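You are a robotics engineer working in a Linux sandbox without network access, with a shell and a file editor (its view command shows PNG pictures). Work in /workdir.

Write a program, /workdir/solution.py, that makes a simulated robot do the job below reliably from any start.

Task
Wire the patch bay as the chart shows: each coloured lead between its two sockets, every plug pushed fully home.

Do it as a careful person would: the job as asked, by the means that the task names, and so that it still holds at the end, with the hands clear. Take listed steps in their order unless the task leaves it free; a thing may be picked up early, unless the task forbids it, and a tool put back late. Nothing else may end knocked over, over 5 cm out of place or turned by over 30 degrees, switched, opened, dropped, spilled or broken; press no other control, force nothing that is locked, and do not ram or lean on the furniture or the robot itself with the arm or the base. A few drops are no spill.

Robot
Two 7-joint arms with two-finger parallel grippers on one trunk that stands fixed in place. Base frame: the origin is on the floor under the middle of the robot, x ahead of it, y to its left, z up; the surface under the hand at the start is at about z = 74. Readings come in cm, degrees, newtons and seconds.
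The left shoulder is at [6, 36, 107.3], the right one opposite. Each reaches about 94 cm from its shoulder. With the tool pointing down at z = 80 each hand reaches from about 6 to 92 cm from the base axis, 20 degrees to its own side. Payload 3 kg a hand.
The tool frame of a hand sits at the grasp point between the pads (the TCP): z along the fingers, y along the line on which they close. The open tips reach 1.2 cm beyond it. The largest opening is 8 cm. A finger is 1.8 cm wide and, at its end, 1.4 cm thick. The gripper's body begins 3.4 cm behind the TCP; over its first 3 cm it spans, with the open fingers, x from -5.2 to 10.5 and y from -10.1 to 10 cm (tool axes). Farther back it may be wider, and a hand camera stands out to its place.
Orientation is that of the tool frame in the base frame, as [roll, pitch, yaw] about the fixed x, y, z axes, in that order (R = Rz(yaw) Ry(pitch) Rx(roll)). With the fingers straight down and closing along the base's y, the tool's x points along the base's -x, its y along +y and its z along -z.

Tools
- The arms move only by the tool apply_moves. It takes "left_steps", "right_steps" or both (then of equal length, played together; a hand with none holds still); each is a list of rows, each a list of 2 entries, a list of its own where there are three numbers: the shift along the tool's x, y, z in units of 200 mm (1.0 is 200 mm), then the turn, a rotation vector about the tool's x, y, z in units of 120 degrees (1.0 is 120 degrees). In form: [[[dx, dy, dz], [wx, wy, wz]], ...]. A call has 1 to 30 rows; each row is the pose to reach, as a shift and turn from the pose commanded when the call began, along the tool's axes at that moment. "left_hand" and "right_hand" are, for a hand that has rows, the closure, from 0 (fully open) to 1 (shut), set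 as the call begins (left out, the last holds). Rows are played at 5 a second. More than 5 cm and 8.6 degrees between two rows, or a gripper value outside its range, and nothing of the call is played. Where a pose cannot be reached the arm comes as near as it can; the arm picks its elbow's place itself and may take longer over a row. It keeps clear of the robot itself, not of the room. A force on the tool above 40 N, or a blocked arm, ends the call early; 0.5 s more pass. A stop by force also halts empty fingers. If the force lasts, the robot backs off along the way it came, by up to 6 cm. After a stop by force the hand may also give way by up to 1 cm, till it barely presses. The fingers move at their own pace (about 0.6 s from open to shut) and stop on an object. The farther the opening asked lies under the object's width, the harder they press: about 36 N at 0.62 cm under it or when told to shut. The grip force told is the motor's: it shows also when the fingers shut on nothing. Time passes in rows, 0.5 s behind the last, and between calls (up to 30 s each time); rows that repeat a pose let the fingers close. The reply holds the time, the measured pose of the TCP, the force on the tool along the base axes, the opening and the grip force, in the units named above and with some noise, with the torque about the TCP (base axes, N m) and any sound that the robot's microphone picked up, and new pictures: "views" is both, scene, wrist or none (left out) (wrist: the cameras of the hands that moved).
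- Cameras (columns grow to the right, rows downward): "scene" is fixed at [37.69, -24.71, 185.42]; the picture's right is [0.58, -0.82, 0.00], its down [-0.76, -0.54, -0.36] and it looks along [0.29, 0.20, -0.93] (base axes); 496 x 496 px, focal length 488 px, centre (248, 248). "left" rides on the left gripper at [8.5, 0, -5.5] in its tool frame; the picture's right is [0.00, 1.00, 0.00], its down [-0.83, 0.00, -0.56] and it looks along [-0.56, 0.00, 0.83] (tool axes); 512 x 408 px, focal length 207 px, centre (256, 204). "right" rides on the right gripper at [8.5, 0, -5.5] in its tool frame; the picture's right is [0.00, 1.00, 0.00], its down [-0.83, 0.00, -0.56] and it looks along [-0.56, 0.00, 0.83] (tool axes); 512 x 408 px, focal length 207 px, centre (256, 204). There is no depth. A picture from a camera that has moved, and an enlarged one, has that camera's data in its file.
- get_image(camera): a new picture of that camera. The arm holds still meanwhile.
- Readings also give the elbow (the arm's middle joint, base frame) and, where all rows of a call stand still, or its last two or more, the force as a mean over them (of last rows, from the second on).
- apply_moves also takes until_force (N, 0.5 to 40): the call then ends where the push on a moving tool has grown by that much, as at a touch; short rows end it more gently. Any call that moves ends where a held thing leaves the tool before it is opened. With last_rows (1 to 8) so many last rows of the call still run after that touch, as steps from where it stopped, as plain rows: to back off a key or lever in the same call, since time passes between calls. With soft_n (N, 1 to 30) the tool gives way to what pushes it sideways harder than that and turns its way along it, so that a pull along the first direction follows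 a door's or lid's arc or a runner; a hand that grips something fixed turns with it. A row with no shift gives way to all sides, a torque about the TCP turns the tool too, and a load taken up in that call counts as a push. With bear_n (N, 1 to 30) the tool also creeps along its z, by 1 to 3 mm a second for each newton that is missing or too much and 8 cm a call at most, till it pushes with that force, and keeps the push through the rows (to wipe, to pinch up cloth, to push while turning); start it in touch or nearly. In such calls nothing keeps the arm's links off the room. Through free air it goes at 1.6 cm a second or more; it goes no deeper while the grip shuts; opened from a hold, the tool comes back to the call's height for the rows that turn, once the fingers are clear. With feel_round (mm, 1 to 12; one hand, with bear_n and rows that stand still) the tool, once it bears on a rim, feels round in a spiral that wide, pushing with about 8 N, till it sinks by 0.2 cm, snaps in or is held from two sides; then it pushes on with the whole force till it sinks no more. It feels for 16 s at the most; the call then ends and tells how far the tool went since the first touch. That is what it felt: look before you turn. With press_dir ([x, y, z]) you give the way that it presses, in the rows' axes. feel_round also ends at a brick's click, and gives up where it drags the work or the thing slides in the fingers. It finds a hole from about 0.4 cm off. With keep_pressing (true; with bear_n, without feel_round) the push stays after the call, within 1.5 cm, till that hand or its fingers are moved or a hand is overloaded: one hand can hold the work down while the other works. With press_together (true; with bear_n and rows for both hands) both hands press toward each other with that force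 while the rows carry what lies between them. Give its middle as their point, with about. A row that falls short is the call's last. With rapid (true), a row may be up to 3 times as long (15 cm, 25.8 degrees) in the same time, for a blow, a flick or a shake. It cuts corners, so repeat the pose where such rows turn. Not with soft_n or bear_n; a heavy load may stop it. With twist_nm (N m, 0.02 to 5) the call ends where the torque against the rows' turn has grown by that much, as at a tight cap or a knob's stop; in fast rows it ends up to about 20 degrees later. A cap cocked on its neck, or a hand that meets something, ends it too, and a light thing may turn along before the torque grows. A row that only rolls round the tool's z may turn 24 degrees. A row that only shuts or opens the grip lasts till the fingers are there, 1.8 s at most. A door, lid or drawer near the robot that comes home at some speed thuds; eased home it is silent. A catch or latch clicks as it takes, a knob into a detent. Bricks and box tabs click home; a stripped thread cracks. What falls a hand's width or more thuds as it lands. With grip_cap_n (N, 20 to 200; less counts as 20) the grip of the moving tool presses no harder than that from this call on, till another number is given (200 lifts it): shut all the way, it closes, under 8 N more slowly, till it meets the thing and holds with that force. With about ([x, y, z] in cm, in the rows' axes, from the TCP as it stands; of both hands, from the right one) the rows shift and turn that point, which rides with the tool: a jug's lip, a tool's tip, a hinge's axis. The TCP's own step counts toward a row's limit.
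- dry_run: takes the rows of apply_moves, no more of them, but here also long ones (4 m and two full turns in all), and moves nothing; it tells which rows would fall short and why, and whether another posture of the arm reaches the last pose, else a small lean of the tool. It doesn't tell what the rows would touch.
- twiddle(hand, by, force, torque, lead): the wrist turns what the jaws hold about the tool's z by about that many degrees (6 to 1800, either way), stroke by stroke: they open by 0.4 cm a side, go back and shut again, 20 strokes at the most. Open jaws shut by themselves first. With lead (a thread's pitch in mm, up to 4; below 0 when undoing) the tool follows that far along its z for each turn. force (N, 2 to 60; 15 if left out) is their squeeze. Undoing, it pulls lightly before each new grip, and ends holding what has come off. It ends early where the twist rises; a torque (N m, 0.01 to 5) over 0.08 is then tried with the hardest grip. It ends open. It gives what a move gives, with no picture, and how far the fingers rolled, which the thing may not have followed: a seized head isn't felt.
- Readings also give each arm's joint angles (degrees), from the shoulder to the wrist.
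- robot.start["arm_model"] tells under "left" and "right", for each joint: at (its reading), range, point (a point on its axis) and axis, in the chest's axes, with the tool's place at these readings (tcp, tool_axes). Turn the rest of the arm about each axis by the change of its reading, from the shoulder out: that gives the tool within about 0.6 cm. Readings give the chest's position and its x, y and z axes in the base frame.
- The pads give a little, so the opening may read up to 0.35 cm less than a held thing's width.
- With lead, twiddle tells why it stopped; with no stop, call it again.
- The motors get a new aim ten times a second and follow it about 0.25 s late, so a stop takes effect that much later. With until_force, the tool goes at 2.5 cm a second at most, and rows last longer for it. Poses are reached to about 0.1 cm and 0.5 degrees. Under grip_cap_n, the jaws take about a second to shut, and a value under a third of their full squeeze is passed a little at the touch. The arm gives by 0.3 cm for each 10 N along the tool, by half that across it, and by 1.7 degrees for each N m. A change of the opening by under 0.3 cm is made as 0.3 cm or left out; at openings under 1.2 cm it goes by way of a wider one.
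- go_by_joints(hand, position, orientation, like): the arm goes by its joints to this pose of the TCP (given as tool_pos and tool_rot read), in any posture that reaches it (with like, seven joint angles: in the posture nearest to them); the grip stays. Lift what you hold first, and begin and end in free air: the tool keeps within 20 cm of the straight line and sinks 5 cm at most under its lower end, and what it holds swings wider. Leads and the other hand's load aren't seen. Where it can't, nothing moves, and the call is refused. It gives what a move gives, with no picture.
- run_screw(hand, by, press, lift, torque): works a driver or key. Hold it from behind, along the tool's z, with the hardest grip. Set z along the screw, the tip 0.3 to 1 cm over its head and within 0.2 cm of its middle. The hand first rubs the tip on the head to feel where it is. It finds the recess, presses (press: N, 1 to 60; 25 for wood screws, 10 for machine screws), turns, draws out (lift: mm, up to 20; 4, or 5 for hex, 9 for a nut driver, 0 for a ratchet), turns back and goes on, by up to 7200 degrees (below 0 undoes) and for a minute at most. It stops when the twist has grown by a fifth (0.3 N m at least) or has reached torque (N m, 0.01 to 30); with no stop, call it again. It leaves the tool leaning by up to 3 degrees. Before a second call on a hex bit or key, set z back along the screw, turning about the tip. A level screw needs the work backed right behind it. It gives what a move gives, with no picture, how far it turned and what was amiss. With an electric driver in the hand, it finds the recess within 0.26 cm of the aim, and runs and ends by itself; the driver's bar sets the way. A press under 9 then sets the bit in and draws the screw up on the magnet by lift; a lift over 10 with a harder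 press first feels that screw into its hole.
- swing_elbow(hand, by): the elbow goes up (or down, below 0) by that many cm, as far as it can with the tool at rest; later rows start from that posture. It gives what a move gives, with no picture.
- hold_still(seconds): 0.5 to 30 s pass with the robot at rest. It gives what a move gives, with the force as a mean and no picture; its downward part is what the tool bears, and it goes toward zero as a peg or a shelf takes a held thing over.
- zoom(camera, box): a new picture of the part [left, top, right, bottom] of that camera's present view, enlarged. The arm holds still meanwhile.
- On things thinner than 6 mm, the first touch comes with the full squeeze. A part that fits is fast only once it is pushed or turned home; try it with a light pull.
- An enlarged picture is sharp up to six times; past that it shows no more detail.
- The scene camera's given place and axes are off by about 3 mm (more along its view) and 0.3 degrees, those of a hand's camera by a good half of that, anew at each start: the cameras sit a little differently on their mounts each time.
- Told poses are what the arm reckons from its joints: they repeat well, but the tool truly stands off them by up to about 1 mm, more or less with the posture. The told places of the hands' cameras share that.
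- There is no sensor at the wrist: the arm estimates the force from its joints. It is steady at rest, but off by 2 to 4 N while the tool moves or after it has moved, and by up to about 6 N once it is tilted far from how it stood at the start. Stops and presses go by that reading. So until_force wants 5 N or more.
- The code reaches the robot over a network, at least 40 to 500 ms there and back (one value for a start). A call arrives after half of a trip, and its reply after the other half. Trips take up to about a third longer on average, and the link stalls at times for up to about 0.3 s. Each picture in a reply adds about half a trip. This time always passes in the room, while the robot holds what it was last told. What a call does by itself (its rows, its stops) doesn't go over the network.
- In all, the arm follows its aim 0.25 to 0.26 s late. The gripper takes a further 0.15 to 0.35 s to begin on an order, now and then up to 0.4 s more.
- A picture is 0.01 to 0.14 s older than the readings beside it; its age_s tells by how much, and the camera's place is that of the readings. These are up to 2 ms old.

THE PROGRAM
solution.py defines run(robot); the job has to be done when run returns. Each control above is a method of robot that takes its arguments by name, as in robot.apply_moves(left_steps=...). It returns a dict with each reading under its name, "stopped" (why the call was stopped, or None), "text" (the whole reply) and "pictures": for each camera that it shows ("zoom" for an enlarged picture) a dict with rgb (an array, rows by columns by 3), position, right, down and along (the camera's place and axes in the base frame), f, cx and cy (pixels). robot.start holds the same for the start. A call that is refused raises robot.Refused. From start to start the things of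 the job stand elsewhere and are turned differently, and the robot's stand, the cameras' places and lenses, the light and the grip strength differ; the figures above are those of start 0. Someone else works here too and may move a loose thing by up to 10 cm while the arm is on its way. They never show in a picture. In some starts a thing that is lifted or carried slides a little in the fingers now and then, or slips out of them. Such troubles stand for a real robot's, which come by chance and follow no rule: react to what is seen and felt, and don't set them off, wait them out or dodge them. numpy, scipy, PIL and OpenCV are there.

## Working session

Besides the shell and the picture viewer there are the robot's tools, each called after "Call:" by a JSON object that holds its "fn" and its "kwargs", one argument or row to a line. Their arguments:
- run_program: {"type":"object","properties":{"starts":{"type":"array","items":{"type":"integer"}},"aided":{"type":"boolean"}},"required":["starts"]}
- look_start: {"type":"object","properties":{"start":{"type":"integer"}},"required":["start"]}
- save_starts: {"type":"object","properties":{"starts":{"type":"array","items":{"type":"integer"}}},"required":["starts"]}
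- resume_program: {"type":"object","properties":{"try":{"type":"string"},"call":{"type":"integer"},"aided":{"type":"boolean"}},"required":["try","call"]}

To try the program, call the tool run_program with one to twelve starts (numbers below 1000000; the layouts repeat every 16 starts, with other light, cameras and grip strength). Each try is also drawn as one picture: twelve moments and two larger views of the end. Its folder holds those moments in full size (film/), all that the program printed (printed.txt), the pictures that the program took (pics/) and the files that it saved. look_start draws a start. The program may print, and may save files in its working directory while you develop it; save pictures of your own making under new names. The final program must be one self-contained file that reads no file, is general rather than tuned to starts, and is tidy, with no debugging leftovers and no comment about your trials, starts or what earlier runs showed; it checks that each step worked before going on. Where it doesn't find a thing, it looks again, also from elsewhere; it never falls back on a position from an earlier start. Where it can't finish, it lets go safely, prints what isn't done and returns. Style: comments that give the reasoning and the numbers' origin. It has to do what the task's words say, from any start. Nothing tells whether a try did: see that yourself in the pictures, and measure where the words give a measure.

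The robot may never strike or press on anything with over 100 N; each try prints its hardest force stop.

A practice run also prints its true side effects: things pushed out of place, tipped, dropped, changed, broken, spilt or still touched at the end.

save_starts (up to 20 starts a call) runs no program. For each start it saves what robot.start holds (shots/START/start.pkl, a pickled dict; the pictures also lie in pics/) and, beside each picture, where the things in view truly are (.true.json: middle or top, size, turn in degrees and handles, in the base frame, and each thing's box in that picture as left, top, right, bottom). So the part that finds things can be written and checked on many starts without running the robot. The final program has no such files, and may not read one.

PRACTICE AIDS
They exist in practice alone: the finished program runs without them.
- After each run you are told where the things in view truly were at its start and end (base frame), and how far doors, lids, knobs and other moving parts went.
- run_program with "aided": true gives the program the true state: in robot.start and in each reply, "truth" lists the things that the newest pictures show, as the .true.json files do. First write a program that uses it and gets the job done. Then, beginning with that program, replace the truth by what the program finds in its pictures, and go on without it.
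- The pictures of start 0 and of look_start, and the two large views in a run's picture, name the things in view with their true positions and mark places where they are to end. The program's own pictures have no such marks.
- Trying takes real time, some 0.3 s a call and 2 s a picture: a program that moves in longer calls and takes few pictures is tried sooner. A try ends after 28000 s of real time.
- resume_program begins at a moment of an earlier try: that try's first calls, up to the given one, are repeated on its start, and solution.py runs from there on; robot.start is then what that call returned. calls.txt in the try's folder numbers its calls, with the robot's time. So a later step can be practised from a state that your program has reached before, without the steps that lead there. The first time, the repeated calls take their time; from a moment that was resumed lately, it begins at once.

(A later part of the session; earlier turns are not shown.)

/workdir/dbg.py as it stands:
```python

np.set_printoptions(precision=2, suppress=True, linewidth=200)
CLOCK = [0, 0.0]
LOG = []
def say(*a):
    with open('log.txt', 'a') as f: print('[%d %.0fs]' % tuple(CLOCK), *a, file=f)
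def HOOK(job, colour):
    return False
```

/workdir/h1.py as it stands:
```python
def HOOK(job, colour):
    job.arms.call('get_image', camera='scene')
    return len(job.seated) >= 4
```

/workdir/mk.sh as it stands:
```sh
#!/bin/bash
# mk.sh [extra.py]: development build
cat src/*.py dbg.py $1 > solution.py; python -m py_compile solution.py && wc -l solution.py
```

```bash
cd /workdir && cat src/50_plug.py src/60_arms.py
```

```text
# ---------------------------------------------------------------- the plugs

class PlugGauge:
    """Rates how well a plug of one colour, at many trial poses at once, fits one view."""

    def __init__(self, view, colour, near, edge):
        self.view, self.edge = view, edge       # edge: how far in and out of an outline to compare
        blur = max(0.5 * edge * view.scale(near), 0.5)
        layers = np.dstack([view.paint(colour), 0.6 * view.light, view.tint])
        self.layers = cv2.GaussianBlur(layers, (0, 0), blur)

    def probe(self, centre, axis, along, across):
        """The layers at places along and across each trial plug, as seen from the camera."""
        side = unit(np.cross(axis, centre - self.view.eye))
        along, across = np.broadcast_arrays(along, across)
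        points = (centre[:, None] + along[..., None] * axis[:, None]
                  + across[..., None] * side[:, None])
        return self.view.sample(self.layers, points)

    def strip(self, centre, axis, start, end, across):
        return self.probe(centre, axis, np.linspace(start, end, 6), across).mean(1)

    def side(self, centre, axis, sign, start=-1.3):
        """Fall of the colour across one side of the barrel."""
        inner, outer = (self.strip(centre, axis, start, 1.3, sign * (BARREL_R + d))
                        for d in (-self.edge, self.edge))
        return (inner - outer)[:, 0]

    def end(self, centre, axis, sign):
        """Fall of the colour across the barrel's front (1) or rear (-1) end."""
        # Seen at a slant an end is a half ellipse; the nearer is notched by the pin or boot.
        cosine = sign * (unit(centre - self.view.eye) * axis).sum(1, keepdims=True)
        slant = cosine / np.sqrt(np.maximum(1 - cosine ** 2, 0.05))
        middle = slant * np.where(slant > 0, BARREL_R, PIN_R if sign > 0 else BOOT_R)
        corner = np.abs(slant) * np.sqrt(BARREL_R ** 2 - 0.5 ** 2)
        outline = BARREL_HALF + np.hstack([corner, middle, corner])
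        inner, outer = (self.probe(centre, axis, sign * (outline + d), np.array([-0.5, 0, 0.5]))
                        for d in (-1.3 * self.edge, 1.3 * self.edge))
        return (inner - outer)[..., 0].mean(1)

    def pin(self, centre, axis):
        """Contrast of any kind along the pin's two sides: it mirrors what is around it."""
        steps = [np.linalg.norm((self.strip(centre, axis, 2.3, 4.2, sign * (PIN_R - self.edge))
                                 - self.strip(centre, axis, 2.3, 4.2, sign * (PIN_R + self.edge)))[:, 1:],
                                axis=1) for sign in (-1, 1)]
        return np.tanh(2.5 * np.array(steps)).mean(0)

    def boot(self, centre, axis):
        """How much darker the boot is than the barrel."""
        barrel = self.strip(centre, axis, -1.0, 1.0, 0.0)
        return np.tanh(2.5 * (barrel - self.strip(centre, axis, -2.1, -2.5, 0.0))[:, 1])

    def bare(self, centre, axis):
        """How much less of the colour the pin has than the barrel; a cord has as much."""
        barrel = self.strip(centre, axis, -1.0, 1.0, 0.0)[:, 0]
        pin = [self.strip(centre, axis, 2.8, 4.0, across)[:, 0] for across in (-0.25, 0.0, 0.25)]
        return barrel - np.max(pin, 0)

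    def outline(self, centre, axis):
        return np.array([part(centre, axis, sign) for part in (self.side, self.end) for sign in (1, -1)])

    def whole(self, centre, axis):
        return (self.outline(centre, axis).mean(0) + 0.15 * self.pin(centre, axis)
                + 0.15 * self.boot(centre, axis) + 0.15 * self.bare(centre, axis))

    def verdict(self, centre, axis):
        """Low if any one part of a plug is missing: the geometric mean of all parts."""
        parts = np.vstack([self.outline(centre, axis), self.pin(centre, axis),
                           self.boot(centre, axis), self.bare(centre, axis)])
        self.parts = parts.ravel()  #DBG
        return np.exp(np.log(np.clip(parts, 0.01, 0.7)).mean(0))


def climb(rate, start, steps, rounds=9):
    """Maximum of a function of many rows at once, by a shrinking pattern search."""
    best, steps = np.array(start, float), np.array(steps, float)
    pattern = grid(*[(-1.0, 0.0, 1.0)] * len(best))
    for _ in range(rounds):
        trials = best + pattern * steps
        best = trials[rate(trials).argmax()]
        steps *= 0.72
    return best


def plug_line(pose):
    """Barrel centres and pin directions of poses: x, y, z, bearing and rise of the pin."""
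    rise = np.radians(pose[:, 4:])
    return pose[:, :3], np.cos(rise) * heading(pose[:, 3]) + np.sin(rise) * UP


class Plug:
    def __init__(self, pose, rating):
        self.pose, self.rating = pose, rating
        self.centre, self.axis = (v[0] for v in plug_line(pose[None]))

    def points(self, start=BOOT_END, end=PIN_TIP):
        return self.centre + np.arange(start, end, 0.5)[:, None] * self.axis


def barrel_blobs(view, colour, near):
    """Pixels where a patch thicker than a cord has more of the colour than its surroundings."""
    scale = view.scale(near)
    paint = cv2.GaussianBlur(view.paint(colour), (0, 0), 0.12 * scale)

    def opened(cm):
        size = (int(cm * scale) | 1,) * 2
        return cv2.morphologyEx(paint, cv2.MORPH_OPEN, cv2.getStructuringElement(cv2.MORPH_ELLIPSE, size))

    lump = cv2.GaussianBlur(opened(0.7) - opened(2.8), (0, 0), 0.5 * scale)
    peaks = (lump == cv2.dilate(lump, np.ones((int(2.5 * scale) | 1,) * 2))) & (lump > 0.12)
    rows, columns = np.nonzero(peaks)
    order = np.argsort(-lump[rows, columns])[:10]
    return np.column_stack([columns, rows])[order]


def find_plugs(view, colour, near, height=TABLE + BARREL_R):
    """Plugs of that colour that lie flat with their axis at that height, the clearest first."""
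    gauge = PlugGauge(view, colour, near, 0.22)
    shifts = np.arange(-0.75, 0.8, 0.25)
    plugs = []
    for pixel in barrel_blobs(view, colour, near):
        if view.ray(pixel)[2] > -0.3:
            continue
        x, y, z = view.at_height(pixel, height)
        trials = grid(x + shifts, y + shifts, [z], np.arange(0, 360, 8), [0])
        pose = trials[gauge.whole(*plug_line(trials)).argmax()]
        pose = climb(lambda p: gauge.whole(*plug_line(np.insert(p, [2, 3], [z, 0], 1))),
                     pose[[0, 1, 3]], [0.12, 0.12, 4])
        pose = np.insert(pose, [2, 3], [z, 0])
        line = plug_line(pose[None])
        plug = Plug(pose, gauge.verdict(*line)[0])
        plug.parts = gauge.parts  #DBG
        plugs.append(plug)
    return sorted(plugs, key=lambda plug: -plug.rating)


def fix_plug(wide, close, colour, plug):
    """Full pose of a plug found in the wide view, from that and a close view from elsewhere."""
    gauges = [PlugGauge(wide, colour, plug.centre, 0.2), PlugGauge(close, colour, plug.centre, 0.15)]

    def rate(poses):
        centre, axis = plug_line(poses)
        sunk = np.maximum(TABLE + 0.5 - centre[:, 2], 0)
        return (sum(gauge.whole(centre, axis) for gauge in gauges)
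                - 0.2 * sunk - 0.0005 * np.abs(poses[:, 4]))

    # Its height is open so far: try all along the wide view's line of sight.
    pixel = wide.pixel(plug.centre)
    trials = np.array([[*wide.at_height(pixel, z), plug.pose[3] + swing, rise] for z, swing, rise in
                       grid(np.arange(TABLE + 0.3, TABLE + 9, 0.15), [-10, -5, 0, 5, 10], np.arange(-45, 31, 7.5))])
    pose = climb(rate, trials[rate(trials).argmax()], [0.15, 0.15, 0.15, 3, 5], 11)
    return Plug(pose, gauges[1].verdict(*plug_line(pose[None]))[0])


def held_plug(view, colour, position, axes, by_pin):
    """Barrel centre, pin direction (both in tool axes) and rating of a plug seen from the side.

    The pads keep it in the plane between them.  A trial pose is the axis' distance from
    the TCP, the barrel's place along that axis, and the angle from tool x toward tool z.
    """
    def line(poses):
        angle = np.radians(poses[:, 2:])
        axis = np.cos(angle) * [1, 0, 0] + np.sin(angle) * [0, 0, 1]
        return poses[:, :1] * np.cross(axis, [0, 1, 0]) + poses[:, 1:2] * axis, axis

    def parts(gauge, poses):
        centre, axis = line(poses)
        centre, axis = position + centre @ axes.T, axis @ axes.T
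        if by_pin:
            return np.vstack([gauge.outline(centre, axis), gauge.boot(centre, axis)])
        # Held end-on, the barrel's rear half is behind a finger.
        return np.array([gauge.side(centre, axis, 1, 0.5), gauge.side(centre, axis, -1, 0.5),
                         gauge.end(centre, axis, 1), gauge.pin(centre, axis)])

    if by_pin:
        trials = grid(np.arange(-1.0, 1.5, 0.2), np.arange(-5.2, -0.5, 0.2), np.arange(-105, 61, 5))
    else:
        trials = grid(np.arange(-1.2, 1.3, 0.15), np.arange(0.2, 3.2, 0.15), np.arange(45, 136, 3))
    rough, fine = (PlugGauge(view, colour, position, edge) for edge in (0.18, 0.1))
    pose = trials[parts(rough, trials).mean(0).argmax()]
    pose = climb(lambda poses: parts(fine, poses).mean(0), pose, [0.08, 0.08, 2.0])
    centre, axis = line(pose[None])
    say('held', pose, parts(rough, pose[None]).ravel())  #DBG
    return centre[0], axis[0], np.exp(np.log(np.clip(parts(rough, pose[None]), 0.01, 0.7)).mean())


def cord_entry(view, colour, plug, bay):
    """Where the plug's cord runs under the bay, if it seems to."""
    paint = cv2.GaussianBlur(view.paint(colour), (0, 0), 0.7)
    corners = (BAY_HALF + 0.45) * np.array([[-1, -1], [-1, 1], [1, 1], [1, -1], [-1, -1]])
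    touches = []
    for start, end in zip(corners, corners[1:]):
        foot = bay.world(np.linspace(start, end, int(np.linalg.norm(end - start) / 0.1)))
        foot[:, 2] = TABLE + 0.2
        # The foot of a face that is turned away is hidden by the bay itself.
        if (view.eye - foot[0]) @ (bay.world((start + end) / 2) - bay.origin) > 0:
            strength = view.sample(paint, foot[None])[0]
            touches += list(foot[(strength > np.percentile(strength, 25) + 0.4) & view.shows(foot)])
    boot = plug.centre + BOOT_END * plug.axis
    touches = sorted((p for p in touches if (p - boot) @ plug.axis < 0 and np.linalg.norm(p - boot) < 22),
                     key=lambda p: np.linalg.norm(p - boot))
    if not touches:
        return None
    # It may run along the foot for a while: then it goes under at the far end of that run.
    entry = touches[0]
    for point in touches:
        if np.linalg.norm(point - entry) < 0.6:
            entry = point
    return entry


# ----------------------------------------------------------------- the arms

HANDS = ("left", "right")
SIDE = {"left": 1, "right": -1}
OTHER = {"left": "right", "right": "left"}
DOWN = np.diag([-1.0, 1.0, -1.0])       # fingers down, camera on the robot's side
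ROW_SHIFT, ROW_TURN = 4.6, 8.2          # just inside what one row may do


def hand_pose(position, yaw=0.0, pitch=0.0, roll=0.0):
    """A hand's pose: TCP, yaw about the vertical from DOWN, then pitch and roll in tool axes."""
    return np.array([*position, yaw, pitch, roll], float)


def tool_axes(pose):
    return turn("z", pose[3]) @ DOWN @ turn("y", pose[4]) @ turn("x", pose[5])


def shifted(pose, shift):
    return pose + np.r_[shift, 0, 0, 0]


def at_height(pose, z):
    return shifted(pose, (z - pose[2]) * UP)


class Arms:
    """Moves the hands through poses in the base frame, and takes their cameras' pictures."""

    def __init__(self, robot):
        self.robot = robot
        self.now = dict(robot.start)
        self.yaw = {hand: 0.0 for hand in HANDS}        # last aim, to count whole turns
        self.camera_error = {hand: np.zeros(6) for hand in HANDS}
        self.first_view = {hand: View(robot.start["pictures"][hand]) for hand in HANDS}
        self.first_pose = {hand: self.pose(hand) for hand in HANDS}
        self.shoulder = {hand: np.array(robot.start["arm_model"][hand]["point"][0]) for hand in HANDS}

    def call(self, name, **arguments):
        try:
            reply = getattr(self.robot, name)(**arguments)
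        except self.robot.Refused as refusal:
            raise Trouble(f"{name} was refused: {refusal}") from None
        self.now.update(reply)
        self.calls = getattr(self, 'calls', 0) + 1; CLOCK[:] = self.calls, self.now['time']  #DBG
        return reply

    def pose(self, hand):
        axes = turn("xyz", self.now[hand + "_tool_rot"])
        yaw, pitch, roll = Rotation.from_matrix(DOWN @ axes).as_euler("ZYX", degrees=True)
        return hand_pose(self.now[hand + "_tool_pos"], self.yaw[hand] + wrap(-yaw - self.yaw[hand]), pitch, roll)

    def width(self, hand):
        return self.now[hand + "_gripper_width"]

    def stretch(self, hand, point):
        """Level distance from the shoulder."""
        return np.linalg.norm((point[:3] - self.shoulder[hand])[:2])

    def yaw_for(self, hand, point, direction):
        """The yaw that lays tool x along a direction, and the degrees of wrist travel left there."""
        # The last joint turns 164 degrees each way from a middle that lies 45 degrees off the arm's bearing.
        middle = bearing(point - self.shoulder[hand]) - 45 * SIDE[hand]
        off = wrap(bearing(direction) - 180 - middle)
        return middle + off, 164 - abs(off)

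    def play(self, rows, openings=None, **options):
        """One call of apply_moves with these poses as its rows."""
        arguments = {hand + "_hand": 1 - width / 8 for hand, width in (openings or {}).items()}
        for hand, poses in rows.items():
            start = self.pose(hand)
            back = tool_axes(start).T
            arguments[hand + "_steps"] = [
                [(back @ (pose - start)[:3] / 20).tolist(),
                 (np.degrees(Rotation.from_matrix(back @ tool_axes(pose)).as_rotvec()) / 120).tolist()]
                for pose in poses]
            self.yaw[hand] = poses[-1][3]
        return self.call("apply_moves", **arguments, **options)

    def move(self, paths, step=ROW_SHIFT, openings=None, **options):
        """Take each hand through its list of poses, leg by leg in step with the other.

        A stop is a Trouble, unless a touch was asked for: then it gives True.
        """
        last = {hand: self.pose(hand) for hand in paths}
        rows = {hand: [] for hand in paths}
        for leg in range(max(map(len, paths.values()))):
            goals = {hand: path[min(leg, len(path) - 1)] for hand, path in paths.items()}
            changes = [goals[hand] - last[hand] for hand in paths]
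            count = max(max(np.linalg.norm(d[:3]) / step, (np.hypot(d[3], d[4]) + abs(d[5])) / ROW_TURN)
                        for d in changes)
            for hand in paths:
                rows[hand] += list(np.linspace(last[hand], goals[hand], int(count + 0.9) + 1)[1:])
            last = goals
        # One row at rest lets the arm settle for a picture.  21 rows stay under half a turn.
        rows = {hand: rows[hand] + [last[hand]] for hand in paths}
        total = len(rows[next(iter(paths))])
        for part in np.array_split(np.arange(total), -(-total // 21)):
            stop = self.play({hand: [rows[hand][i] for i in part] for hand in paths}, openings, **options)["stopped"]
            if stop and "until_force" in options:
                return True
            if stop:
                raise Trouble(stop)
        return False

    def arrive(self, hand, pose):
        """Make sure that the hand is where it was sent."""
        miss = self.pose(hand) - pose
        if np.linalg.norm(miss[:3]) > 0.5 or np.abs(miss[3:]).max() > 2.5:
            raise Trouble(f"the {hand} hand fell short by {np.round(miss, 1)}")

    def grip(self, hand, width):
        self.play({hand: [self.pose(hand)]}, {hand: width})

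    def look(self, hand, target=None, radius=None):
        """A picture by the hand's camera, enlarged to radius cm around a target if one is given."""
        if target is None:
            picture = self.call("get_image", camera=hand)["pictures"][hand]
        else:
            # The camera rides with the tool, so carry the target back to the first picture's pose.
            pose, first, view = self.pose(hand), self.first_pose[hand], self.first_view[hand]
            point = first[:3] + tool_axes(first) @ tool_axes(pose).T @ (target - pose[:3])
            size = np.array(view.grey.shape[::-1])
            half = size / 2 * np.clip(radius * view.scale(point) / (size[1] / 2), 1 / 6, 0.98)
            middle = np.clip(view.pixel(point), half, size - half)
            box = np.r_[middle - half, middle + half].astype(int).tolist()
            picture = self.call("zoom", camera=hand, box=box)["pictures"]["zoom"]
        return View(picture).corrected(self.camera_error[hand])
```

```bash
cd /workdir && cat src/70_job.py
```

```text
# ------------------------------------------------------------------ the job

CRUISE = 98.0           # TCP height at which the fingers clear the cords that stand on the bay
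HANG = 120.0            # TCP height at which a lead (33 cm of cord and a plug) hangs free
REACH = 77.0            # from the shoulder with the tool down; about 80 is the very limit
NEAR_X = 38.0           # leads are put down no nearer than this: the table ends at about 30
PICK_OPENING = 2.1      # leaves 0.7 cm each side of the pin and fits between two plugs
PASS_OPENING = 5.0      # wide enough to look between the fingers and to straddle the cord
PIN_GRIP = 3.0          # the middle of the pin; the 1.8 cm finger is 0.55 cm clear of the barrel
BARREL_GRIP = -1.1      # near the barrel's rear, so the cord has room to bend under the palm
PALM = -3.6             # tool z of the hand's underside, found by touch
PUSH = 27.0             # a socket's spring gives at 16 to 20 N
CLEAR = 0.45            # rating of a plug in plain view; clutter stays under it


def hand_points():
    """Points (tool axes) on the parts of the hand that come lowest when it picks."""
    fingers = [[x, sign * (PICK_OPENING / 2 + out), z] for x in (-0.9, 0, 0.9) for sign in (-1, 1)
               for out, z in ((0, 1.2), (0.7, 1.2), (1.4, 1.2), (1.5, -0.6), (2.2, -2.2), (2.6, PALM))]
    body = grid([-3.2, -1.6, 0, 1.6, 3.2], np.linspace(-10, 10, 17), [PALM])
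    middle = grid([-5.2, 6.5, 8.5, 10.5], [-2, 0, 2], [PALM])       # the rear box and the camera
    return np.vstack([fingers, body, middle])


class Job:
    def __init__(self, robot):
        self.arms = Arms(robot)
        self.scene = View(robot.start["pictures"]["scene"])
        self.bay = None
        self.marks = ring_marks()
        self.chart = None
        self.loose = {}         # colour: its plugs, as last seen lying about
        self.expected = {}      # colour: where to look for it first
        self.seated = {}        # socket: colour
        self.shunned = []       # (hand, place) of picks that failed

    # ---- getting about

    def parking(self, hand):
        return hand_pose([46, 36 * SIDE[hand], CRUISE + 3], -45 * SIDE[hand])

    def way(self, hand, pose):
        """Up to cruising height, over, and down to the pose."""
        start = self.arms.pose(hand)
        if np.linalg.norm((pose - start)[:2]) < 1.0:
            return [pose]
        return [at_height(start, max(start[2], CRUISE - 2)), at_height(pose, max(pose[2], CRUISE - 2)), pose]

    def travel(self, hand, pose, opening=None):
        """Send a hand to a pose; the other makes room if it is within two hands' widths."""
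        paths = {hand: self.way(hand, pose)}
        other = OTHER[hand]
        if SIDE[other] * (self.arms.pose(other)[1] - pose[1]) < 28:
            away = self.parking(other)
            away[1] = SIDE[other] * max(36, SIDE[other] * pose[1] + 30)
            paths[other] = self.way(other, away)[:2]
        self.arms.move(paths, openings=None if opening is None else {hand: opening})

    # ---- the first look round

    def spot_bay(self):
        """Find the bay afresh, first in the pictures at hand, then from other places."""
        middle = Bay([66, 0, TABLE + BAY_HEIGHT, 0, 0, 0])      # where both arms can work
        if self.bay is None:
            fits = [search_bay(view, middle, self.marks) for view in self.arms.first_view.values()]
            bay, count = max(fits, key=lambda fit: fit[1])
            if count >= 13:
                self.bay = bay
                return
        for hand, x, y in (("left", 56, 4), ("right", 62, -10), ("left", 62, 14), ("right", 50, -4)):
            self.travel(hand, hand_pose([x, y, CRUISE + 3]), 8)
            bay, count = search_bay(self.arms.look(hand), Bay([x + 8, y, *middle.pose[2:]]), self.marks)
            if count >= 13:
                self.bay = bay
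                return
        raise Trouble("the bay was not found")

    def track_bay(self, view):
        """Bring the bay's pose up to date: it is loose, and tugged cords shift it."""
        bay, count = refine_bay(view, self.bay, self.marks)
        if count < 10:
            found, more = search_bay(view, self.bay, self.marks)
            if more > count + 1:
                bay, count = found, more
        say('bay', bay.pose, count)  #DBG
        if count >= 6:
            self.bay = bay
        return count >= 6

    def calibrate_cameras(self):
        """Both hands look at the rings, turned left, turned right and tipped toward the chart."""
        for _ in range(3):
            self.spot_bay()
            views = []
            for back, yaw, pitch in ((4, -45, 0), (4, 45, 0), (17, 0, -35)):
                self.arms.move({hand: [hand_pose(self.bay.origin + [-back, 13.5 * SIDE[hand], 18], yaw, pitch)]
                                for hand in HANDS}, openings={hand: 8 for hand in HANDS})
                views += [(hand, self.arms.look(hand)) for hand in HANDS]
            errors, self.bay, misfit = calibrate(views, self.bay)
            say('calib', errors, self.bay.pose, misfit)  #DBG
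            if misfit < 0.2:
                self.arms.camera_error = errors
                return
        raise Trouble("the cameras don't agree on the bay's place")

    def find_chart(self):
        self.chart = read_chart(self.scene, self.bay)
        for hand, back, aside, height in (("left", 17, 13, 18), ("right", 17, 13, 18),
                                          ("left", 20, 0, 24), ("right", 12, 3, 26)):
            if self.chart:
                return
            self.travel(hand, hand_pose(self.bay.origin + [-back, aside * SIDE[hand], height], 0, -40), 8)
            self.chart = read_chart(self.arms.look(hand, chart_place(self.bay), 20), self.bay)
        if not self.chart:
            raise Trouble("the chart could not be read")

    def survey(self):
        self.calibrate_cameras()
        self.find_chart()
        side_view = {hand: hand_pose([53, 30 * SIDE[hand] - 2, CRUISE + 2]) for hand in HANDS}
        # From here the whole panel shows in front of the fingers.
        self.arms.move({"left": [hand_pose(self.bay.origin + [-2, 0, 15], self.bay.yaw)],
                        "right": [shifted(side_view["right"], [0, min(self.bay.origin[1], 0), 0])]})
        view = self.arms.look("left", self.bay.origin, 13)
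        if not self.track_bay(view):
            raise Trouble("the bay was lost")
        self.marks = ring_marks() + print_marks(view, self.bay)
        self.arms.move({hand: [side_view[hand]] for hand in HANDS})
        self.loose = {colour: [] for colour in self.chart}
        for hand in HANDS:
            middle = np.array([58, side_view[hand][1], TABLE])
            view = self.arms.look(hand, middle, 24)
            for colour in self.chart:
                self.loose[colour] += [plug for plug in find_plugs(view, colour, middle) if plug.rating > CLEAR]
        for colour, plugs in self.loose.items():
            plugs.sort(key=lambda plug: -plug.rating)
            if plugs:
                self.expected[colour] = plugs[0].centre
        say('chart', self.chart, len(self.marks))  #DBG
        for colour, plugs in self.loose.items(): say(colour, [(p.pose[[0, 1, 3]].round(1).tolist(), round(float(p.rating), 2)) for p in plugs])  #DBG

    def order(self):
        """The leads in the order in which they are least in each other's way."""
        def harm(first, second):
            if not self.loose[first] or not self.loose[second]:
                return 0.0
            # The first's seated plugs may keep the hand from the second's.
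            blocked = min(self.intrusion(self.grip_pose("left", plug, 0.7, 0), self.chart[first], [])
                          - self.intrusion(self.grip_pose("left", plug, 0.7, 0), [], [])
                          for plug in self.loose[second])
            # The second's cord, which runs 15 cm on behind each plug, may lie across the first's plugs.
            cords = np.vstack([plug.points(-19, BOOT_END) for plug in self.loose[second]])
            across = np.mean([distance(plug.points(), cords) < 2.0 for plug in self.loose[first]])
            # Otherwise clear the table from the bay outward.
            farther = self.bay.gap(self.expected[first]) > self.bay.gap(self.expected[second])
            return 3.0 * (blocked > 0.1) + 2.0 * across + 0.1 * farther

        table = {pair: harm(*pair) for pair in itertools.permutations(self.chart, 2)}
        return min(itertools.permutations(self.chart),
                   key=lambda order: sum(table[pair] for pair in itertools.combinations(order, 2)))

    # ---- picking a plug up by its pin

    def grip_pose(self, hand, plug, depth, roll):
        """The pose that has the pin depth cm beyond the TCP, and the camera on the pin's side."""
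        point = plug.centre + PIN_GRIP * plug.axis
        pose = hand_pose(point, self.arms.yaw_for(hand, point, plug.axis)[0], np.clip(plug.pose[4], -20, 15), roll)
        return shifted(pose, -depth * tool_axes(pose)[:, 2])

    def intrusion(self, pose, sockets, plugs):
        """How deep the hand would be in the table, the bay, plugs in these sockets or these loose ones."""
        points = pose[:3] + hand_points() @ tool_axes(pose).T
        over_panel = self.bay.local(points)[:, 2]
        depths = [TABLE + 0.05 - points[:, 2], np.minimum(CHEEK + 0.1 - over_panel, 0.2 - self.bay.gap(points))]
        for socket in sockets:
            apart = np.linalg.norm((points - self.bay.socket(socket))[:, :2], axis=1)
            depths.append(np.minimum(BARREL_HALF - BOOT_END + 0.4 - over_panel, 1.4 - apart))
        for plug in plugs:
            depths.append(0.8 - np.linalg.norm(points[:, None] - plug.points(), axis=2).min(1))
        return max(np.max(depths), 0.0)

    def best_grip(self, hand, colour, plug):
        """The cost and pose of the best hold: beside the bay, a higher or leaning one clears it."""
        others = [other for other in self.loose[colour] if np.linalg.norm(other.centre - plug.centre) > 1.2]
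        options = []
        for depth, roll in itertools.product((0.62, 0.75, 0.85, 0.95), (0, -4, 4, -8, 8)):
            pose = self.grip_pose(hand, plug, depth, roll)
            options.append((8 * self.intrusion(pose, self.seated, others) + 2 * depth + 0.04 * abs(roll), pose))
        return min(options, key=lambda option: option[0])

    def giver_cost(self, hand, point, socket):
        """What speaks against this hand picking at that point and the other one plugging in."""
        picking = self.arms.stretch(hand, point)
        plugging = self.arms.stretch(OTHER[hand], self.bay.socket(socket))
        # Not to reach the socket only means handing the lead over by way of the table.
        return 50 * (picking > REACH) + 10 * (plugging > REACH) + 0.1 * max(picking, plugging)

    def pick_cost(self, hand, colour, plug, socket, view):
        point = plug.centre + PIN_GRIP * plug.axis
        sweep = point + grid(np.linspace(-0.9, 0.9, 5), np.linspace(-2.4, 2.4, 17)) @ [plug.axis, np.cross(UP, plug.axis)]
        cords = max((view.sample(view.paint(c), sweep[None]) > 0.8).mean() for c in HUES)
        failed = sum(hand == h and np.linalg.norm(place - plug.centre) < 1.5 for h, place in self.shunned)
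        return (self.giver_cost(hand, point, socket) + self.best_grip(hand, colour, plug)[0]
                + 50 * (self.arms.yaw_for(hand, point, plug.axis)[1] < 5)
                + min(40 * cords, 3) + 4 * failed - 3 * plug.rating)

    def look_for(self, hand, colour, point):
        """Look at the table round a point, from the side away from the bay; gives the view."""
        aside = np.sign(point[1] - self.bay.origin[1]) if self.bay.gap(point) < 12 else SIDE[hand]
        if self.arms.stretch(hand, point + [0, 10 * aside, 0]) > REACH:
            aside = SIDE[hand]
        self.travel(hand, hand_pose([point[0] - 1, point[1] + 10 * aside, CRUISE - 2]), PICK_OPENING)
        view = self.arms.look(hand, point + [2, 0, 0], 16)
        # A dropped plug may also lean on something or lie on the panel.
        for height in (BARREL_R, 2.5, BAY_HEIGHT + BARREL_R):
            self.loose[colour] = [plug for plug in find_plugs(view, colour, point, TABLE + height)
                                  if plug.rating > CLEAR - 0.05]
            if self.loose[colour]:
                break
        say('found', hand, [(p.pose.round(1).tolist(), round(float(p.rating), 2)) for p in self.loose[colour]])  #DBG
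        return view

    def choose_pick(self, colour, socket):
        """Look for the lead where it is expected, then all over; gives hand, plug and that hand's view."""
        y = self.bay.origin[1]
        places = [np.array([x, y + dy, TABLE]) for x, dy in
                  ((45, 0), (62, 28), (62, -30), (45, 26), (45, -26), (self.bay.origin[0], 0), (72, 38), (72, -42))]
        if colour in self.expected:
            places.sort(key=lambda place: np.linalg.norm(place - self.expected[colour]))
            places.insert(0, self.expected[colour])
        for place in places:
            hand = min(HANDS, key=lambda h: self.giver_cost(h, place, socket))
            view = self.look_for(hand, colour, place)
            if not self.loose[colour]:
                continue
            options = [(self.pick_cost(h, colour, plug, socket, view) + (h != hand), h, plug)
                       for h in HANDS for plug in self.loose[colour]]
            say('costs', [(round(float(c), 1), h) for c, h, _ in options])  #DBG
            _, hand, plug = min(options, key=lambda option: option[0])
            self.expected[colour] = plug.centre
            return hand, plug, view
        raise Trouble(f"no loose {colour} plug was found")

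    def pick(self, hand, colour, plug, wide):
        """Close the fingers on the pin; gives the plug's pose as found from close by."""
        arms = self.arms
        self.shunned.append((hand, plug.centre))
        above = self.grip_pose(hand, plug, 11.0, 0)
        self.travel(hand, shifted(above, -1.2 * plug.axis), PICK_OPENING)
        plug = fix_plug(wide, arms.look(hand, plug.centre + 0.9 * plug.axis, 5.5), colour, plug)
        say('fixed', plug.pose, plug.rating)  #DBG
        if plug.rating < CLEAR - 0.1:
            raise Trouble(f"the {colour} plug is not where it was")
        # Within the measuring error of lying flat, the table's height is the better figure.
        if abs(plug.pose[2] - TABLE - BARREL_R) < 0.2 and abs(plug.pose[4]) < 5:
            plug = Plug(np.r_[plug.pose[:2], TABLE + BARREL_R, plug.pose[3], 0], plug.rating)
        cost, pose = self.best_grip(hand, colour, plug)
        pose[3] = above[3] + wrap(pose[3] - above[3])
        over = shifted(pose, 3.0 * UP)
        arms.move({hand: [shifted(pose, 6.0 * UP), over]}, step=2.0)
        arms.arrive(hand, over)
        touched = arms.move({hand: [pose]}, step=0.5, until_force=12)
        say('grip', pose, round(cost, 2), 'touched', touched, arms.pose(hand)[2])  #DBG
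        if arms.pose(hand)[2] > pose[2] + 0.45:
            raise Trouble(f"something is in the way of the {colour} plug")
        arms.grip(hand, 0)
        say('width', arms.width(hand))  #DBG
        if not 0.4 < arms.width(hand) < 0.8:
            arms.grip(hand, PICK_OPENING)
            raise Trouble(f"the fingers missed the {colour} plug's pin")
        self.shunned.pop()
        return plug

    # ---- carrying

    def free_spot(self, colour, wish, taken=()):
        """The place near a wished one, in front of the bay, that is farthest from other leads."""
        clutter = [plug.points(-19) for c, plugs in self.loose.items() if c != colour for plug in plugs]
        clutter = np.vstack(clutter + [[place] for place in taken] + [[self.bay.origin]])

        def cost(spot):
            lying = spot + np.arange(0, 9, 2)[:, None] * [1, 0, 0]
            return (np.linalg.norm(spot - wish) + 3 * max(8 - distance(lying, clutter), 0)
                    + 3 * max(13 - self.bay.gap(spot), 0))

        return min(grid(np.arange(NEAR_X, 54, 2), wish[1] + np.arange(-20, 21, 2), [wish[2]]), key=cost)

    def hang(self, hand, colour, plug, view):
        """Lift the lead until it hangs free.

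        The bay may stand on the cord.  A level pull would drag it along, but a pull
        straight up at its edge just eases that edge and lets the cord slide out.
        """
        entry = cord_entry(view, colour, plug, self.bay)
        say('entry', entry)  #DBG
        start = self.arms.pose(hand)
        path = [shifted(start, 2.0 * UP)]
        if entry is not None:
            slack = (entry - plug.centre - (BOOT_END + 1.0) * plug.axis) * [1, 1, 0]
            path = [shifted(start, 0.1 * slack + 2.0 * UP),
                    shifted(start, slack + max(0.7 * np.linalg.norm(slack), 7.0) * UP)]
        top = hand_pose(at_height(path[-1], HANG)[:3], start[3])
        self.arms.move({hand: path + [top]}, step=2.5 if entry is not None else 3.5)

    def bring(self, hand, spot, stage, other_path):
        """Carry the hanging lead round the bay's corner and lower it, so that its far plug
        lands at spot and falls over pointing away from the bay."""
        start = self.arms.pose(hand)
        # The stiff cord comes down about 8 cm behind the fingers.
        over = hand_pose([spot[0] - 8, spot[1], HANG])
        corner = hand_pose([min(start[0], over[0] + 6), start[1], HANG])
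        here = self.arms.pose(OTHER[hand])
        self.arms.move({hand: [corner, over, stage], OTHER[hand]: [here, other_path[0], other_path[-1]]}, step=3.5)

    def put_down(self, hand, colour):
        """Lay the held plug on the table in front of the bay and leave it."""
        start = self.arms.pose(hand)
        taken = [self.expected[colour]] if colour not in self.seated.values() else []
        spot = self.free_spot(colour, np.array([start[0], start[1], TABLE]), taken)
        low = hand_pose(spot + 7.5 * UP)
        self.travel(hand, low)
        self.arms.move({hand: [at_height(low, TABLE + 1.8)]}, step=0.5, until_force=8)
        self.arms.grip(hand, PASS_OPENING)
        self.arms.move({hand: [at_height(self.arms.pose(hand), CRUISE - 2)]})
        self.expected[colour] = spot + [3, 0, 0]

    # ---- the handover

    def watch_pose(self, hand, target):
        """From here the hand's camera looks level at a target in the other hand, clear of its body."""
        return hand_pose(target + [0, 14 * SIDE[hand], -1], -90 * SIDE[hand], -45)

    def measure_hold(self, hand, colour, by_pin):
        """Pose of the plug in this hand (tool axes), as the other hand's camera sees it."""
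        pose = self.arms.pose(hand)
        middle = pose[:3] + tool_axes(pose) @ ([-2.2, 0, 1.6] if by_pin else [0, 0, 3.2])
        centre, axis, rating = held_plug(self.arms.look(OTHER[hand], middle, 4.3), colour,
                                         pose[:3], tool_axes(pose), by_pin)
        if rating < 0.3:
            raise Trouble(f"the {colour} plug can't be seen in the {hand} hand")
        return centre, axis

    def hand_over(self, giver, colour):
        """Pass the plug to the other hand, which stands watching; gives its pose in that hand."""
        arms, taker = self.arms, OTHER[giver]
        centre, axis = self.measure_hold(giver, colour, True)
        sag = np.degrees(np.arctan2(axis[2], axis[0]))
        if not (-40 < sag < 15 and -4.4 < centre @ axis < -2.2):
            raise Trouble(f"the {colour} plug has shifted in the fingers")
        # The hands lean toward each other by the same angle, with their cameras underneath.
        stage, watch = arms.pose(giver), arms.pose(taker)
        lean = -45 + sag / 2
        give = hand_pose(stage[:3] + [0, 2 * SIDE[giver], 0], -90 * SIDE[giver], lean)

        def take(pose, short):
            position = pose[:3] + tool_axes(pose) @ (centre + (BARREL_GRIP - short) * axis)
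            return hand_pose(position, -90 * SIDE[taker], lean)

        # The taker comes from above, over the cord, once the giver's body has swung out of the way.
        arms.move({giver: [0.3 * stage + 0.7 * give, give],
                   taker: [at_height(watch, take(give, 7)[2] + 2), take(give, 7)]})
        arms.arrive(giver, give)
        grasp = take(arms.pose(giver), 0)
        arms.move({taker: [grasp]}, step=1.4)
        arms.arrive(taker, grasp)
        arms.grip(taker, 0)
        say('took', arms.width(taker), arms.now[taker + '_force'], arms.now[giver + '_force'])  #DBG
        if not 1.1 < arms.width(taker) < 1.6:
            arms.grip(taker, PASS_OPENING)
            arms.move({taker: [take(give, 7)]})
            raise Trouble(f"the {taker} hand missed the {colour} plug's barrel")
        arms.grip(giver, PASS_OPENING)
        upright = hand_pose(give[:3] + [0, 5 * SIDE[taker], 3])
        arms.move({giver: [shifted(give, -5 * tool_axes(give)[:, 2]), self.watch_pose(giver, upright[:3] - 3.2 * UP)],
                   taker: [grasp, 0.7 * grasp + 0.3 * upright, upright]})
        return self.measure_hold(taker, colour, False)

    # ---- plugging in

    def insert(self, hand, colour, socket, centre, axis):
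        """Push the plug, which lies so in the hand (tool axes), into the socket and let go."""
        arms = self.arms
        pitch = np.degrees(np.arctan2(axis[2], axis[0])) - 90
        if abs(pitch) > 15 or centre[2] < 0.3:
            raise Trouble(f"the {colour} plug has shifted in the fingers")
        tip = centre + PIN_TIP * axis

        def aim(height):
            pose = hand_pose(self.bay.socket(socket) + height * UP, self.bay.yaw, pitch)
            return shifted(pose, -tool_axes(pose) @ tip)

        def depth():
            pose = arms.pose(hand)
            return self.bay.socket(socket)[2] - (pose[:3] + tool_axes(pose) @ tip)[2]

        self.travel(hand, aim(7.0))
        for spiral in (5, 8):
            if not self.track_bay(arms.look(hand)):
                arms.move({hand: [aim(13.0)]})
                if not self.track_bay(arms.look(hand)):
                    raise Trouble("the bay can't be made out")
            arms.move({hand: [aim(max(-depth(), 5.0)), aim(0.7)]}, step=1.6)
            arms.arrive(hand, aim(0.7))
            before = arms.pose(hand)  #DBG
            reply = arms.play({hand: [arms.pose(hand)] * 3}, bear_n=PUSH, feel_round=spiral, press_dir=axis.tolist())
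            say('feel', (arms.pose(hand) - before), 'depth', round(depth(), 2), [l for l in reply['text'].split('\n') if not l.startswith(('left', 'right', 'chest', 'time'))], arms.now[hand + '_joint angles'])  #DBG
            if "snap" in reply["text"] or depth() > 0.8:
                break
            arms.move({hand: [at_height(arms.pose(hand), aim(7.0)[2])]}, step=2.0)
        else:
            raise Trouble(f"the {colour} plug didn't find its socket")
        self.seated[socket] = colour
        self.let_go(hand)
        if "snap" not in reply["text"]:
            self.press_home(hand, socket)

    def let_go(self, hand):
        # 2.5 cm frees the barrel and keeps the fingers off the plugs next to it.
        self.arms.grip(hand, 2.5)
        self.arms.move({hand: [at_height(self.arms.pose(hand), CRUISE - 2)]}, step=2.5)

    def press_home(self, hand, socket):
        """Take a plug that stands in its socket afresh, now in line with it, and push."""
        pose = hand_pose(self.bay.socket(socket) + 3.8 * UP, self.bay.yaw)
        self.travel(hand, shifted(pose, 6 * UP), 2.5)
        self.arms.move({hand: [pose]}, step=0.5, until_force=15)
        self.arms.grip(hand, 0)
        if 1.1 < self.arms.width(hand) < 1.6:
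            self.arms.play({hand: [self.arms.pose(hand)] * 10}, bear_n=30)
        else:
            del self.seated[socket]
        self.let_go(hand)

    # ---- one plug from the table to its socket

    def wire(self, colour, socket):
        arms = self.arms
        giver, plug, view = self.choose_pick(colour, socket)
        taker = OTHER[giver]
        plug = self.pick(giver, colour, plug, view)
        anchors = [self.bay.socket(s) for s, c in self.seated.items() if c == colour]
        mouth = self.bay.socket(socket)
        if anchors:
            # The cord ties this plug to the seated one, so the hands meet close to that.
            stage = hand_pose([min(anchors[0][0], mouth[0]) - 11, (anchors[0][1] + mouth[1]) / 2, CRUISE - 1])
            watch = self.watch_pose(taker, stage[:3] + [2.2, 0, -1.6])
            start = arms.pose(giver)
            arms.move({giver: [shifted(start, 8 * UP), stage], taker: [arms.pose(taker), watch]},
                      openings={taker: PASS_OPENING})
        else:
            spot = self.free_spot(colour, np.array([mouth[0] - 23, mouth[1], TABLE]))
            stage = hand_pose([spot[0] + 3, (spot[1] + mouth[1]) / 2, CRUISE - 1])
            watch = self.watch_pose(taker, stage[:3] + [2.2, 0, -1.6])
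            say('spot', spot)  #DBG
            self.hang(giver, colour, plug, view)
            self.loose[colour] = []
            self.bring(giver, spot, stage, [shifted(watch, [0, 14 * SIDE[taker], 0]), watch])
            self.expected[colour] = spot + [4, 0, 0]
        if arms.stretch(taker, mouth) > REACH:
            self.put_down(giver, colour)
            return
        if arms.width(taker) < PASS_OPENING - 0.5:
            arms.grip(taker, PASS_OPENING)
        self.insert(taker, colour, socket, *self.hand_over(giver, colour))
        if anchors:
            self.loose[colour] = []

    def make_safe(self, colour):
        """After a failed step: lay down what is held, and bring both hands up and apart."""
        holding = [hand for hand in HANDS if self.arms.now[hand + "_grasp_force"] > 5 and self.arms.width(hand) > 0.2]
        for hand in holding[1:]:
            self.arms.grip(hand, PASS_OPENING)
        paths = {}
        for hand in HANDS:
            pose = self.arms.pose(hand)
            back = shifted(pose, -4 * tool_axes(pose)[:, 2])
            if hand in holding[:1]:
                paths[hand] = [pose, at_height(pose, max(pose[2], CRUISE - 4))]
            elif pose[2] < CRUISE - 4 or pose[4] < -20:
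                paths[hand] = [back, at_height(back, max(back[2], CRUISE - 2))]
        if paths:
            self.arms.move(paths, step=3.0)
        if holding:
            self.travel(holding[0], hand_pose(self.arms.pose(holding[0])[:3], *self.arms.pose(holding[0])[3:]))
            self.put_down(holding[0], colour)

    def run(self):
        self.survey()
        order = self.order()
        say('order', order)  #DBG
        for colour in order:
            # The front socket first: from there the cord hangs clear of the back row.
            for socket in sorted(self.chart[colour]):
                for _ in range(6):
                    if socket in self.seated:
                        break
                    say('=====', colour, socket)  #DBG
                    try:
                        self.wire(colour, socket)
                    except Trouble as trouble:
                        say('TROUBLE', trouble)  #DBG
                        self.make_safe(colour)
            if HOOK(self, colour): return  #DBG
        self.arms.move({hand: self.way(hand, self.parking(hand)) for hand in HANDS})


def run(robot):
    Job(robot).run()
```

```bash
cd /workdir && ./mk.sh h1.py
```

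```text
1223 solution.py
```

Call:
{"fn": "run_program", "kwargs": {
  "starts": [16,21]
}}

```text
start 16: the program ran to its end; ended at 555 s after 298 calls; force stops 2, the hardest at 40 N; side effects: none; picture: runs/014_start16/film.png
truly, at the start (base frame, cm): red patch lead middle [63.5, 25.5, 74.3]; red plug middle [52.3, 28.7, 74.7], turned -66.0 degrees; red plug middle [51.9, 24.5, 74.7], turned -88.0 degrees; blue patch lead middle [79.0, -49.1, 74.3]; blue plug middle [70.3, -41.5, 74.7], turned -20.0 degrees; blue plug middle [68.1, -45.1, 74.7], turned 50.0 degrees; yellow patch lead middle [69.8, -24.8, 74.3]; yellow plug middle [58.2, -23.5, 74.7], turned 62.0 degrees; yellow plug middle [58.5, -27.7, 74.7], turned 83.0 degrees; green patch lead middle [59.6, 38.9, 74.3]; green plug middle [47.9, 38.5, 74.7], turned 80.0 degrees; green plug middle [48.9, 34.4, 74.7], turned -66.0 degrees; orange patch lead middle [79.5, -33.0, 74.3]; orange plug middle [69.1, -30.2, 74.7], turned 97.0 degrees; orange plug middle [70.1, -34.3, 74.7], turned 98.0 degrees; purple patch lead middle [57.7, 14.4, 74.4]
truly, at the end (base frame, cm): red patch lead middle [63.5, 25.5, 74.3]; red plug middle [52.3, 28.7, 74.7], turned -66.0 degrees; red plug middle [51.9, 24.5, 74.7], turned -88.0 degrees; blue patch lead middle [79.0, -49.1, 74.3]; blue plug middle [70.3, -41.5, 74.7], turned -20.0 degrees; blue plug middle [68.1, -45.1, 74.7], turned 50.0 degrees; yellow patch lead middle [59.1, 0.4, 81.7]; yellow plug middle [58.9, -7.0, 79.5], turned -9.0 degrees; yellow plug middle [67.4, 0.7, 79.5], turned 46.0 degrees; green patch lead middle [59.6, 38.9, 74.3]; green plug middle [47.9, 38.5, 74.7], turned 80.0 degrees; green plug middle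 [48.9, 34.4, 74.7], turned -66.0 degrees; orange patch lead middle [52.6, -10.6, 80.5]; orange plug middle [58.5, -15.2, 79.5], turned -3.0 degrees; orange plug middle [54.0, -8.1, 74.7], turned -1.0 degrees; purple patch lead middle [50.1, -1.2, 77.5]

start 21: the program crashed; ended at 802 s after 386 calls; force stops 1, the hardest at 40 N; side effects: orange lead b is still touched; picture: runs/014_start21/film.png
truly, at the start (base frame, cm): red patch lead middle [55.9, 16.6, 74.3]; red plug middle [47.3, 16.5, 74.7], turned -105.0 degrees; red plug middle [45.7, 12.6, 74.7], turned 59.0 degrees; blue patch lead middle [82.1, -48.6, 74.3]; blue plug middle [70.6, -47.2, 74.7], turned 14.0 degrees; blue plug middle [70.8, -51.4, 74.7], turned 84.0 degrees; yellow patch lead middle [60.8, -31.7, 74.3]; yellow plug middle [50.2, -26.8, 74.7], turned 43.0 degrees; yellow plug middle [49.1, -30.9, 74.7], turned 64.0 degrees; green patch lead middle [75.5, 31.1, 74.3]; green plug middle [65.7, 37.5, 74.7], turned 46.0 degrees; green plug middle [64.1, 33.6, 74.7], turned -101.0 degrees; orange patch lead middle [78.0, -38.5, 74.3]; orange plug middle [66.6, -35.9, 74.7], turned 55.0 degrees; orange plug middle [66.4, -40.1, 74.7], turned 76.0 degrees; purple patch lead middle [71.5, 14.9, 74.3]
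truly, at the end (base frame, cm): red patch lead middle [38.0, -14.9, 74.4]; red plug middle [48.0, -14.6, 74.7], turned -111.0 degrees; red plug middle [45.7, -9.8, 74.7], turned 63.0 degrees; blue patch lead middle [82.1, -48.6, 74.3]; blue plug middle [70.6, -47.2, 74.7], turned 14.0 degrees; blue plug middle [70.8, -51.4, 74.7], turned 84.0 degrees; yellow patch lead middle [68.3, -11.5, 85.7]; yellow plug middle [63.8, -12.5, 79.5], turned -3.0 degrees; yellow plug middle [71.2, -3.8, 79.5], turned 104.0 degrees; green patch lead middle [75.5, 31.1, 74.3]; green plug middle [65.7, 37.5, 74.7], turned 46.0 degrees; green plug middle [64.1, 33.6, 74.7], turned -101.0 degrees; orange patch lead middle [55.6, -28.1, 103.0]; orange plug middle [57.9, -26.0, 84.0], turned -38.0 degrees; orange plug middle [48.4, -23.8, 116.8], turned -138.0 degrees; purple patch lead middle [59.6, -2.7, 79.2]
Traceback (most recent call last):
  File "solution.py", line 1212, in run
    Job(robot).run()
    ~~~~~~~~~~~~~~^^
  File "solution.py", line 1206, in run
    self.make_safe(colour)
    ~~~~~~~~~~~~~~^^^^^^^^
  File "solution.py", line 1189, in make_safe
    self.put_down(holding[0], colour)
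    ~~~~~~~~~~~~~^^^^^^^^^^^^^^^^^^^^
  File "solution.py", line 1026, in put_down
    self.arms.move({hand: [at_height(low, TABLE + 1.8)]}, step=0.5, until_force=8)
    ~~~~~~~~~~~~~~^^^^^^^^^^^^^^^^^^^^^^^^^^^^^^^^^^^^^^^^^^^^^^^^^^^^^^^^^^^^^^^^
  File "solution.py", line 673, in move
    stop = self.play({hand: [rows[hand][i] for i in part] for hand in paths}, openings, **options)["stopped"]
           ~~~~~~~~~^^^^^^^^^^^^^^^^^^^^^^^^^^^^^^^^^^^^^^^^^^^^^^^^^^^^^^^^^^^^^^^^^^^^^^^^^^^^^^
  File "solution.py", line 652, in play
    return self.call("apply_moves", **arguments, **options)
           ~~~~~~~~~^^^^^^^^^^^^^^^^^^^^^^^^^^^^^^^^^^^^^^^
  File "solution.py", line 617, in call
    raise Trouble(f"{name} was refused: {refusal}") from None
<run_path>.Trouble: apply_moves was refused: row 1 steps farther than a row can; nothing moved
```

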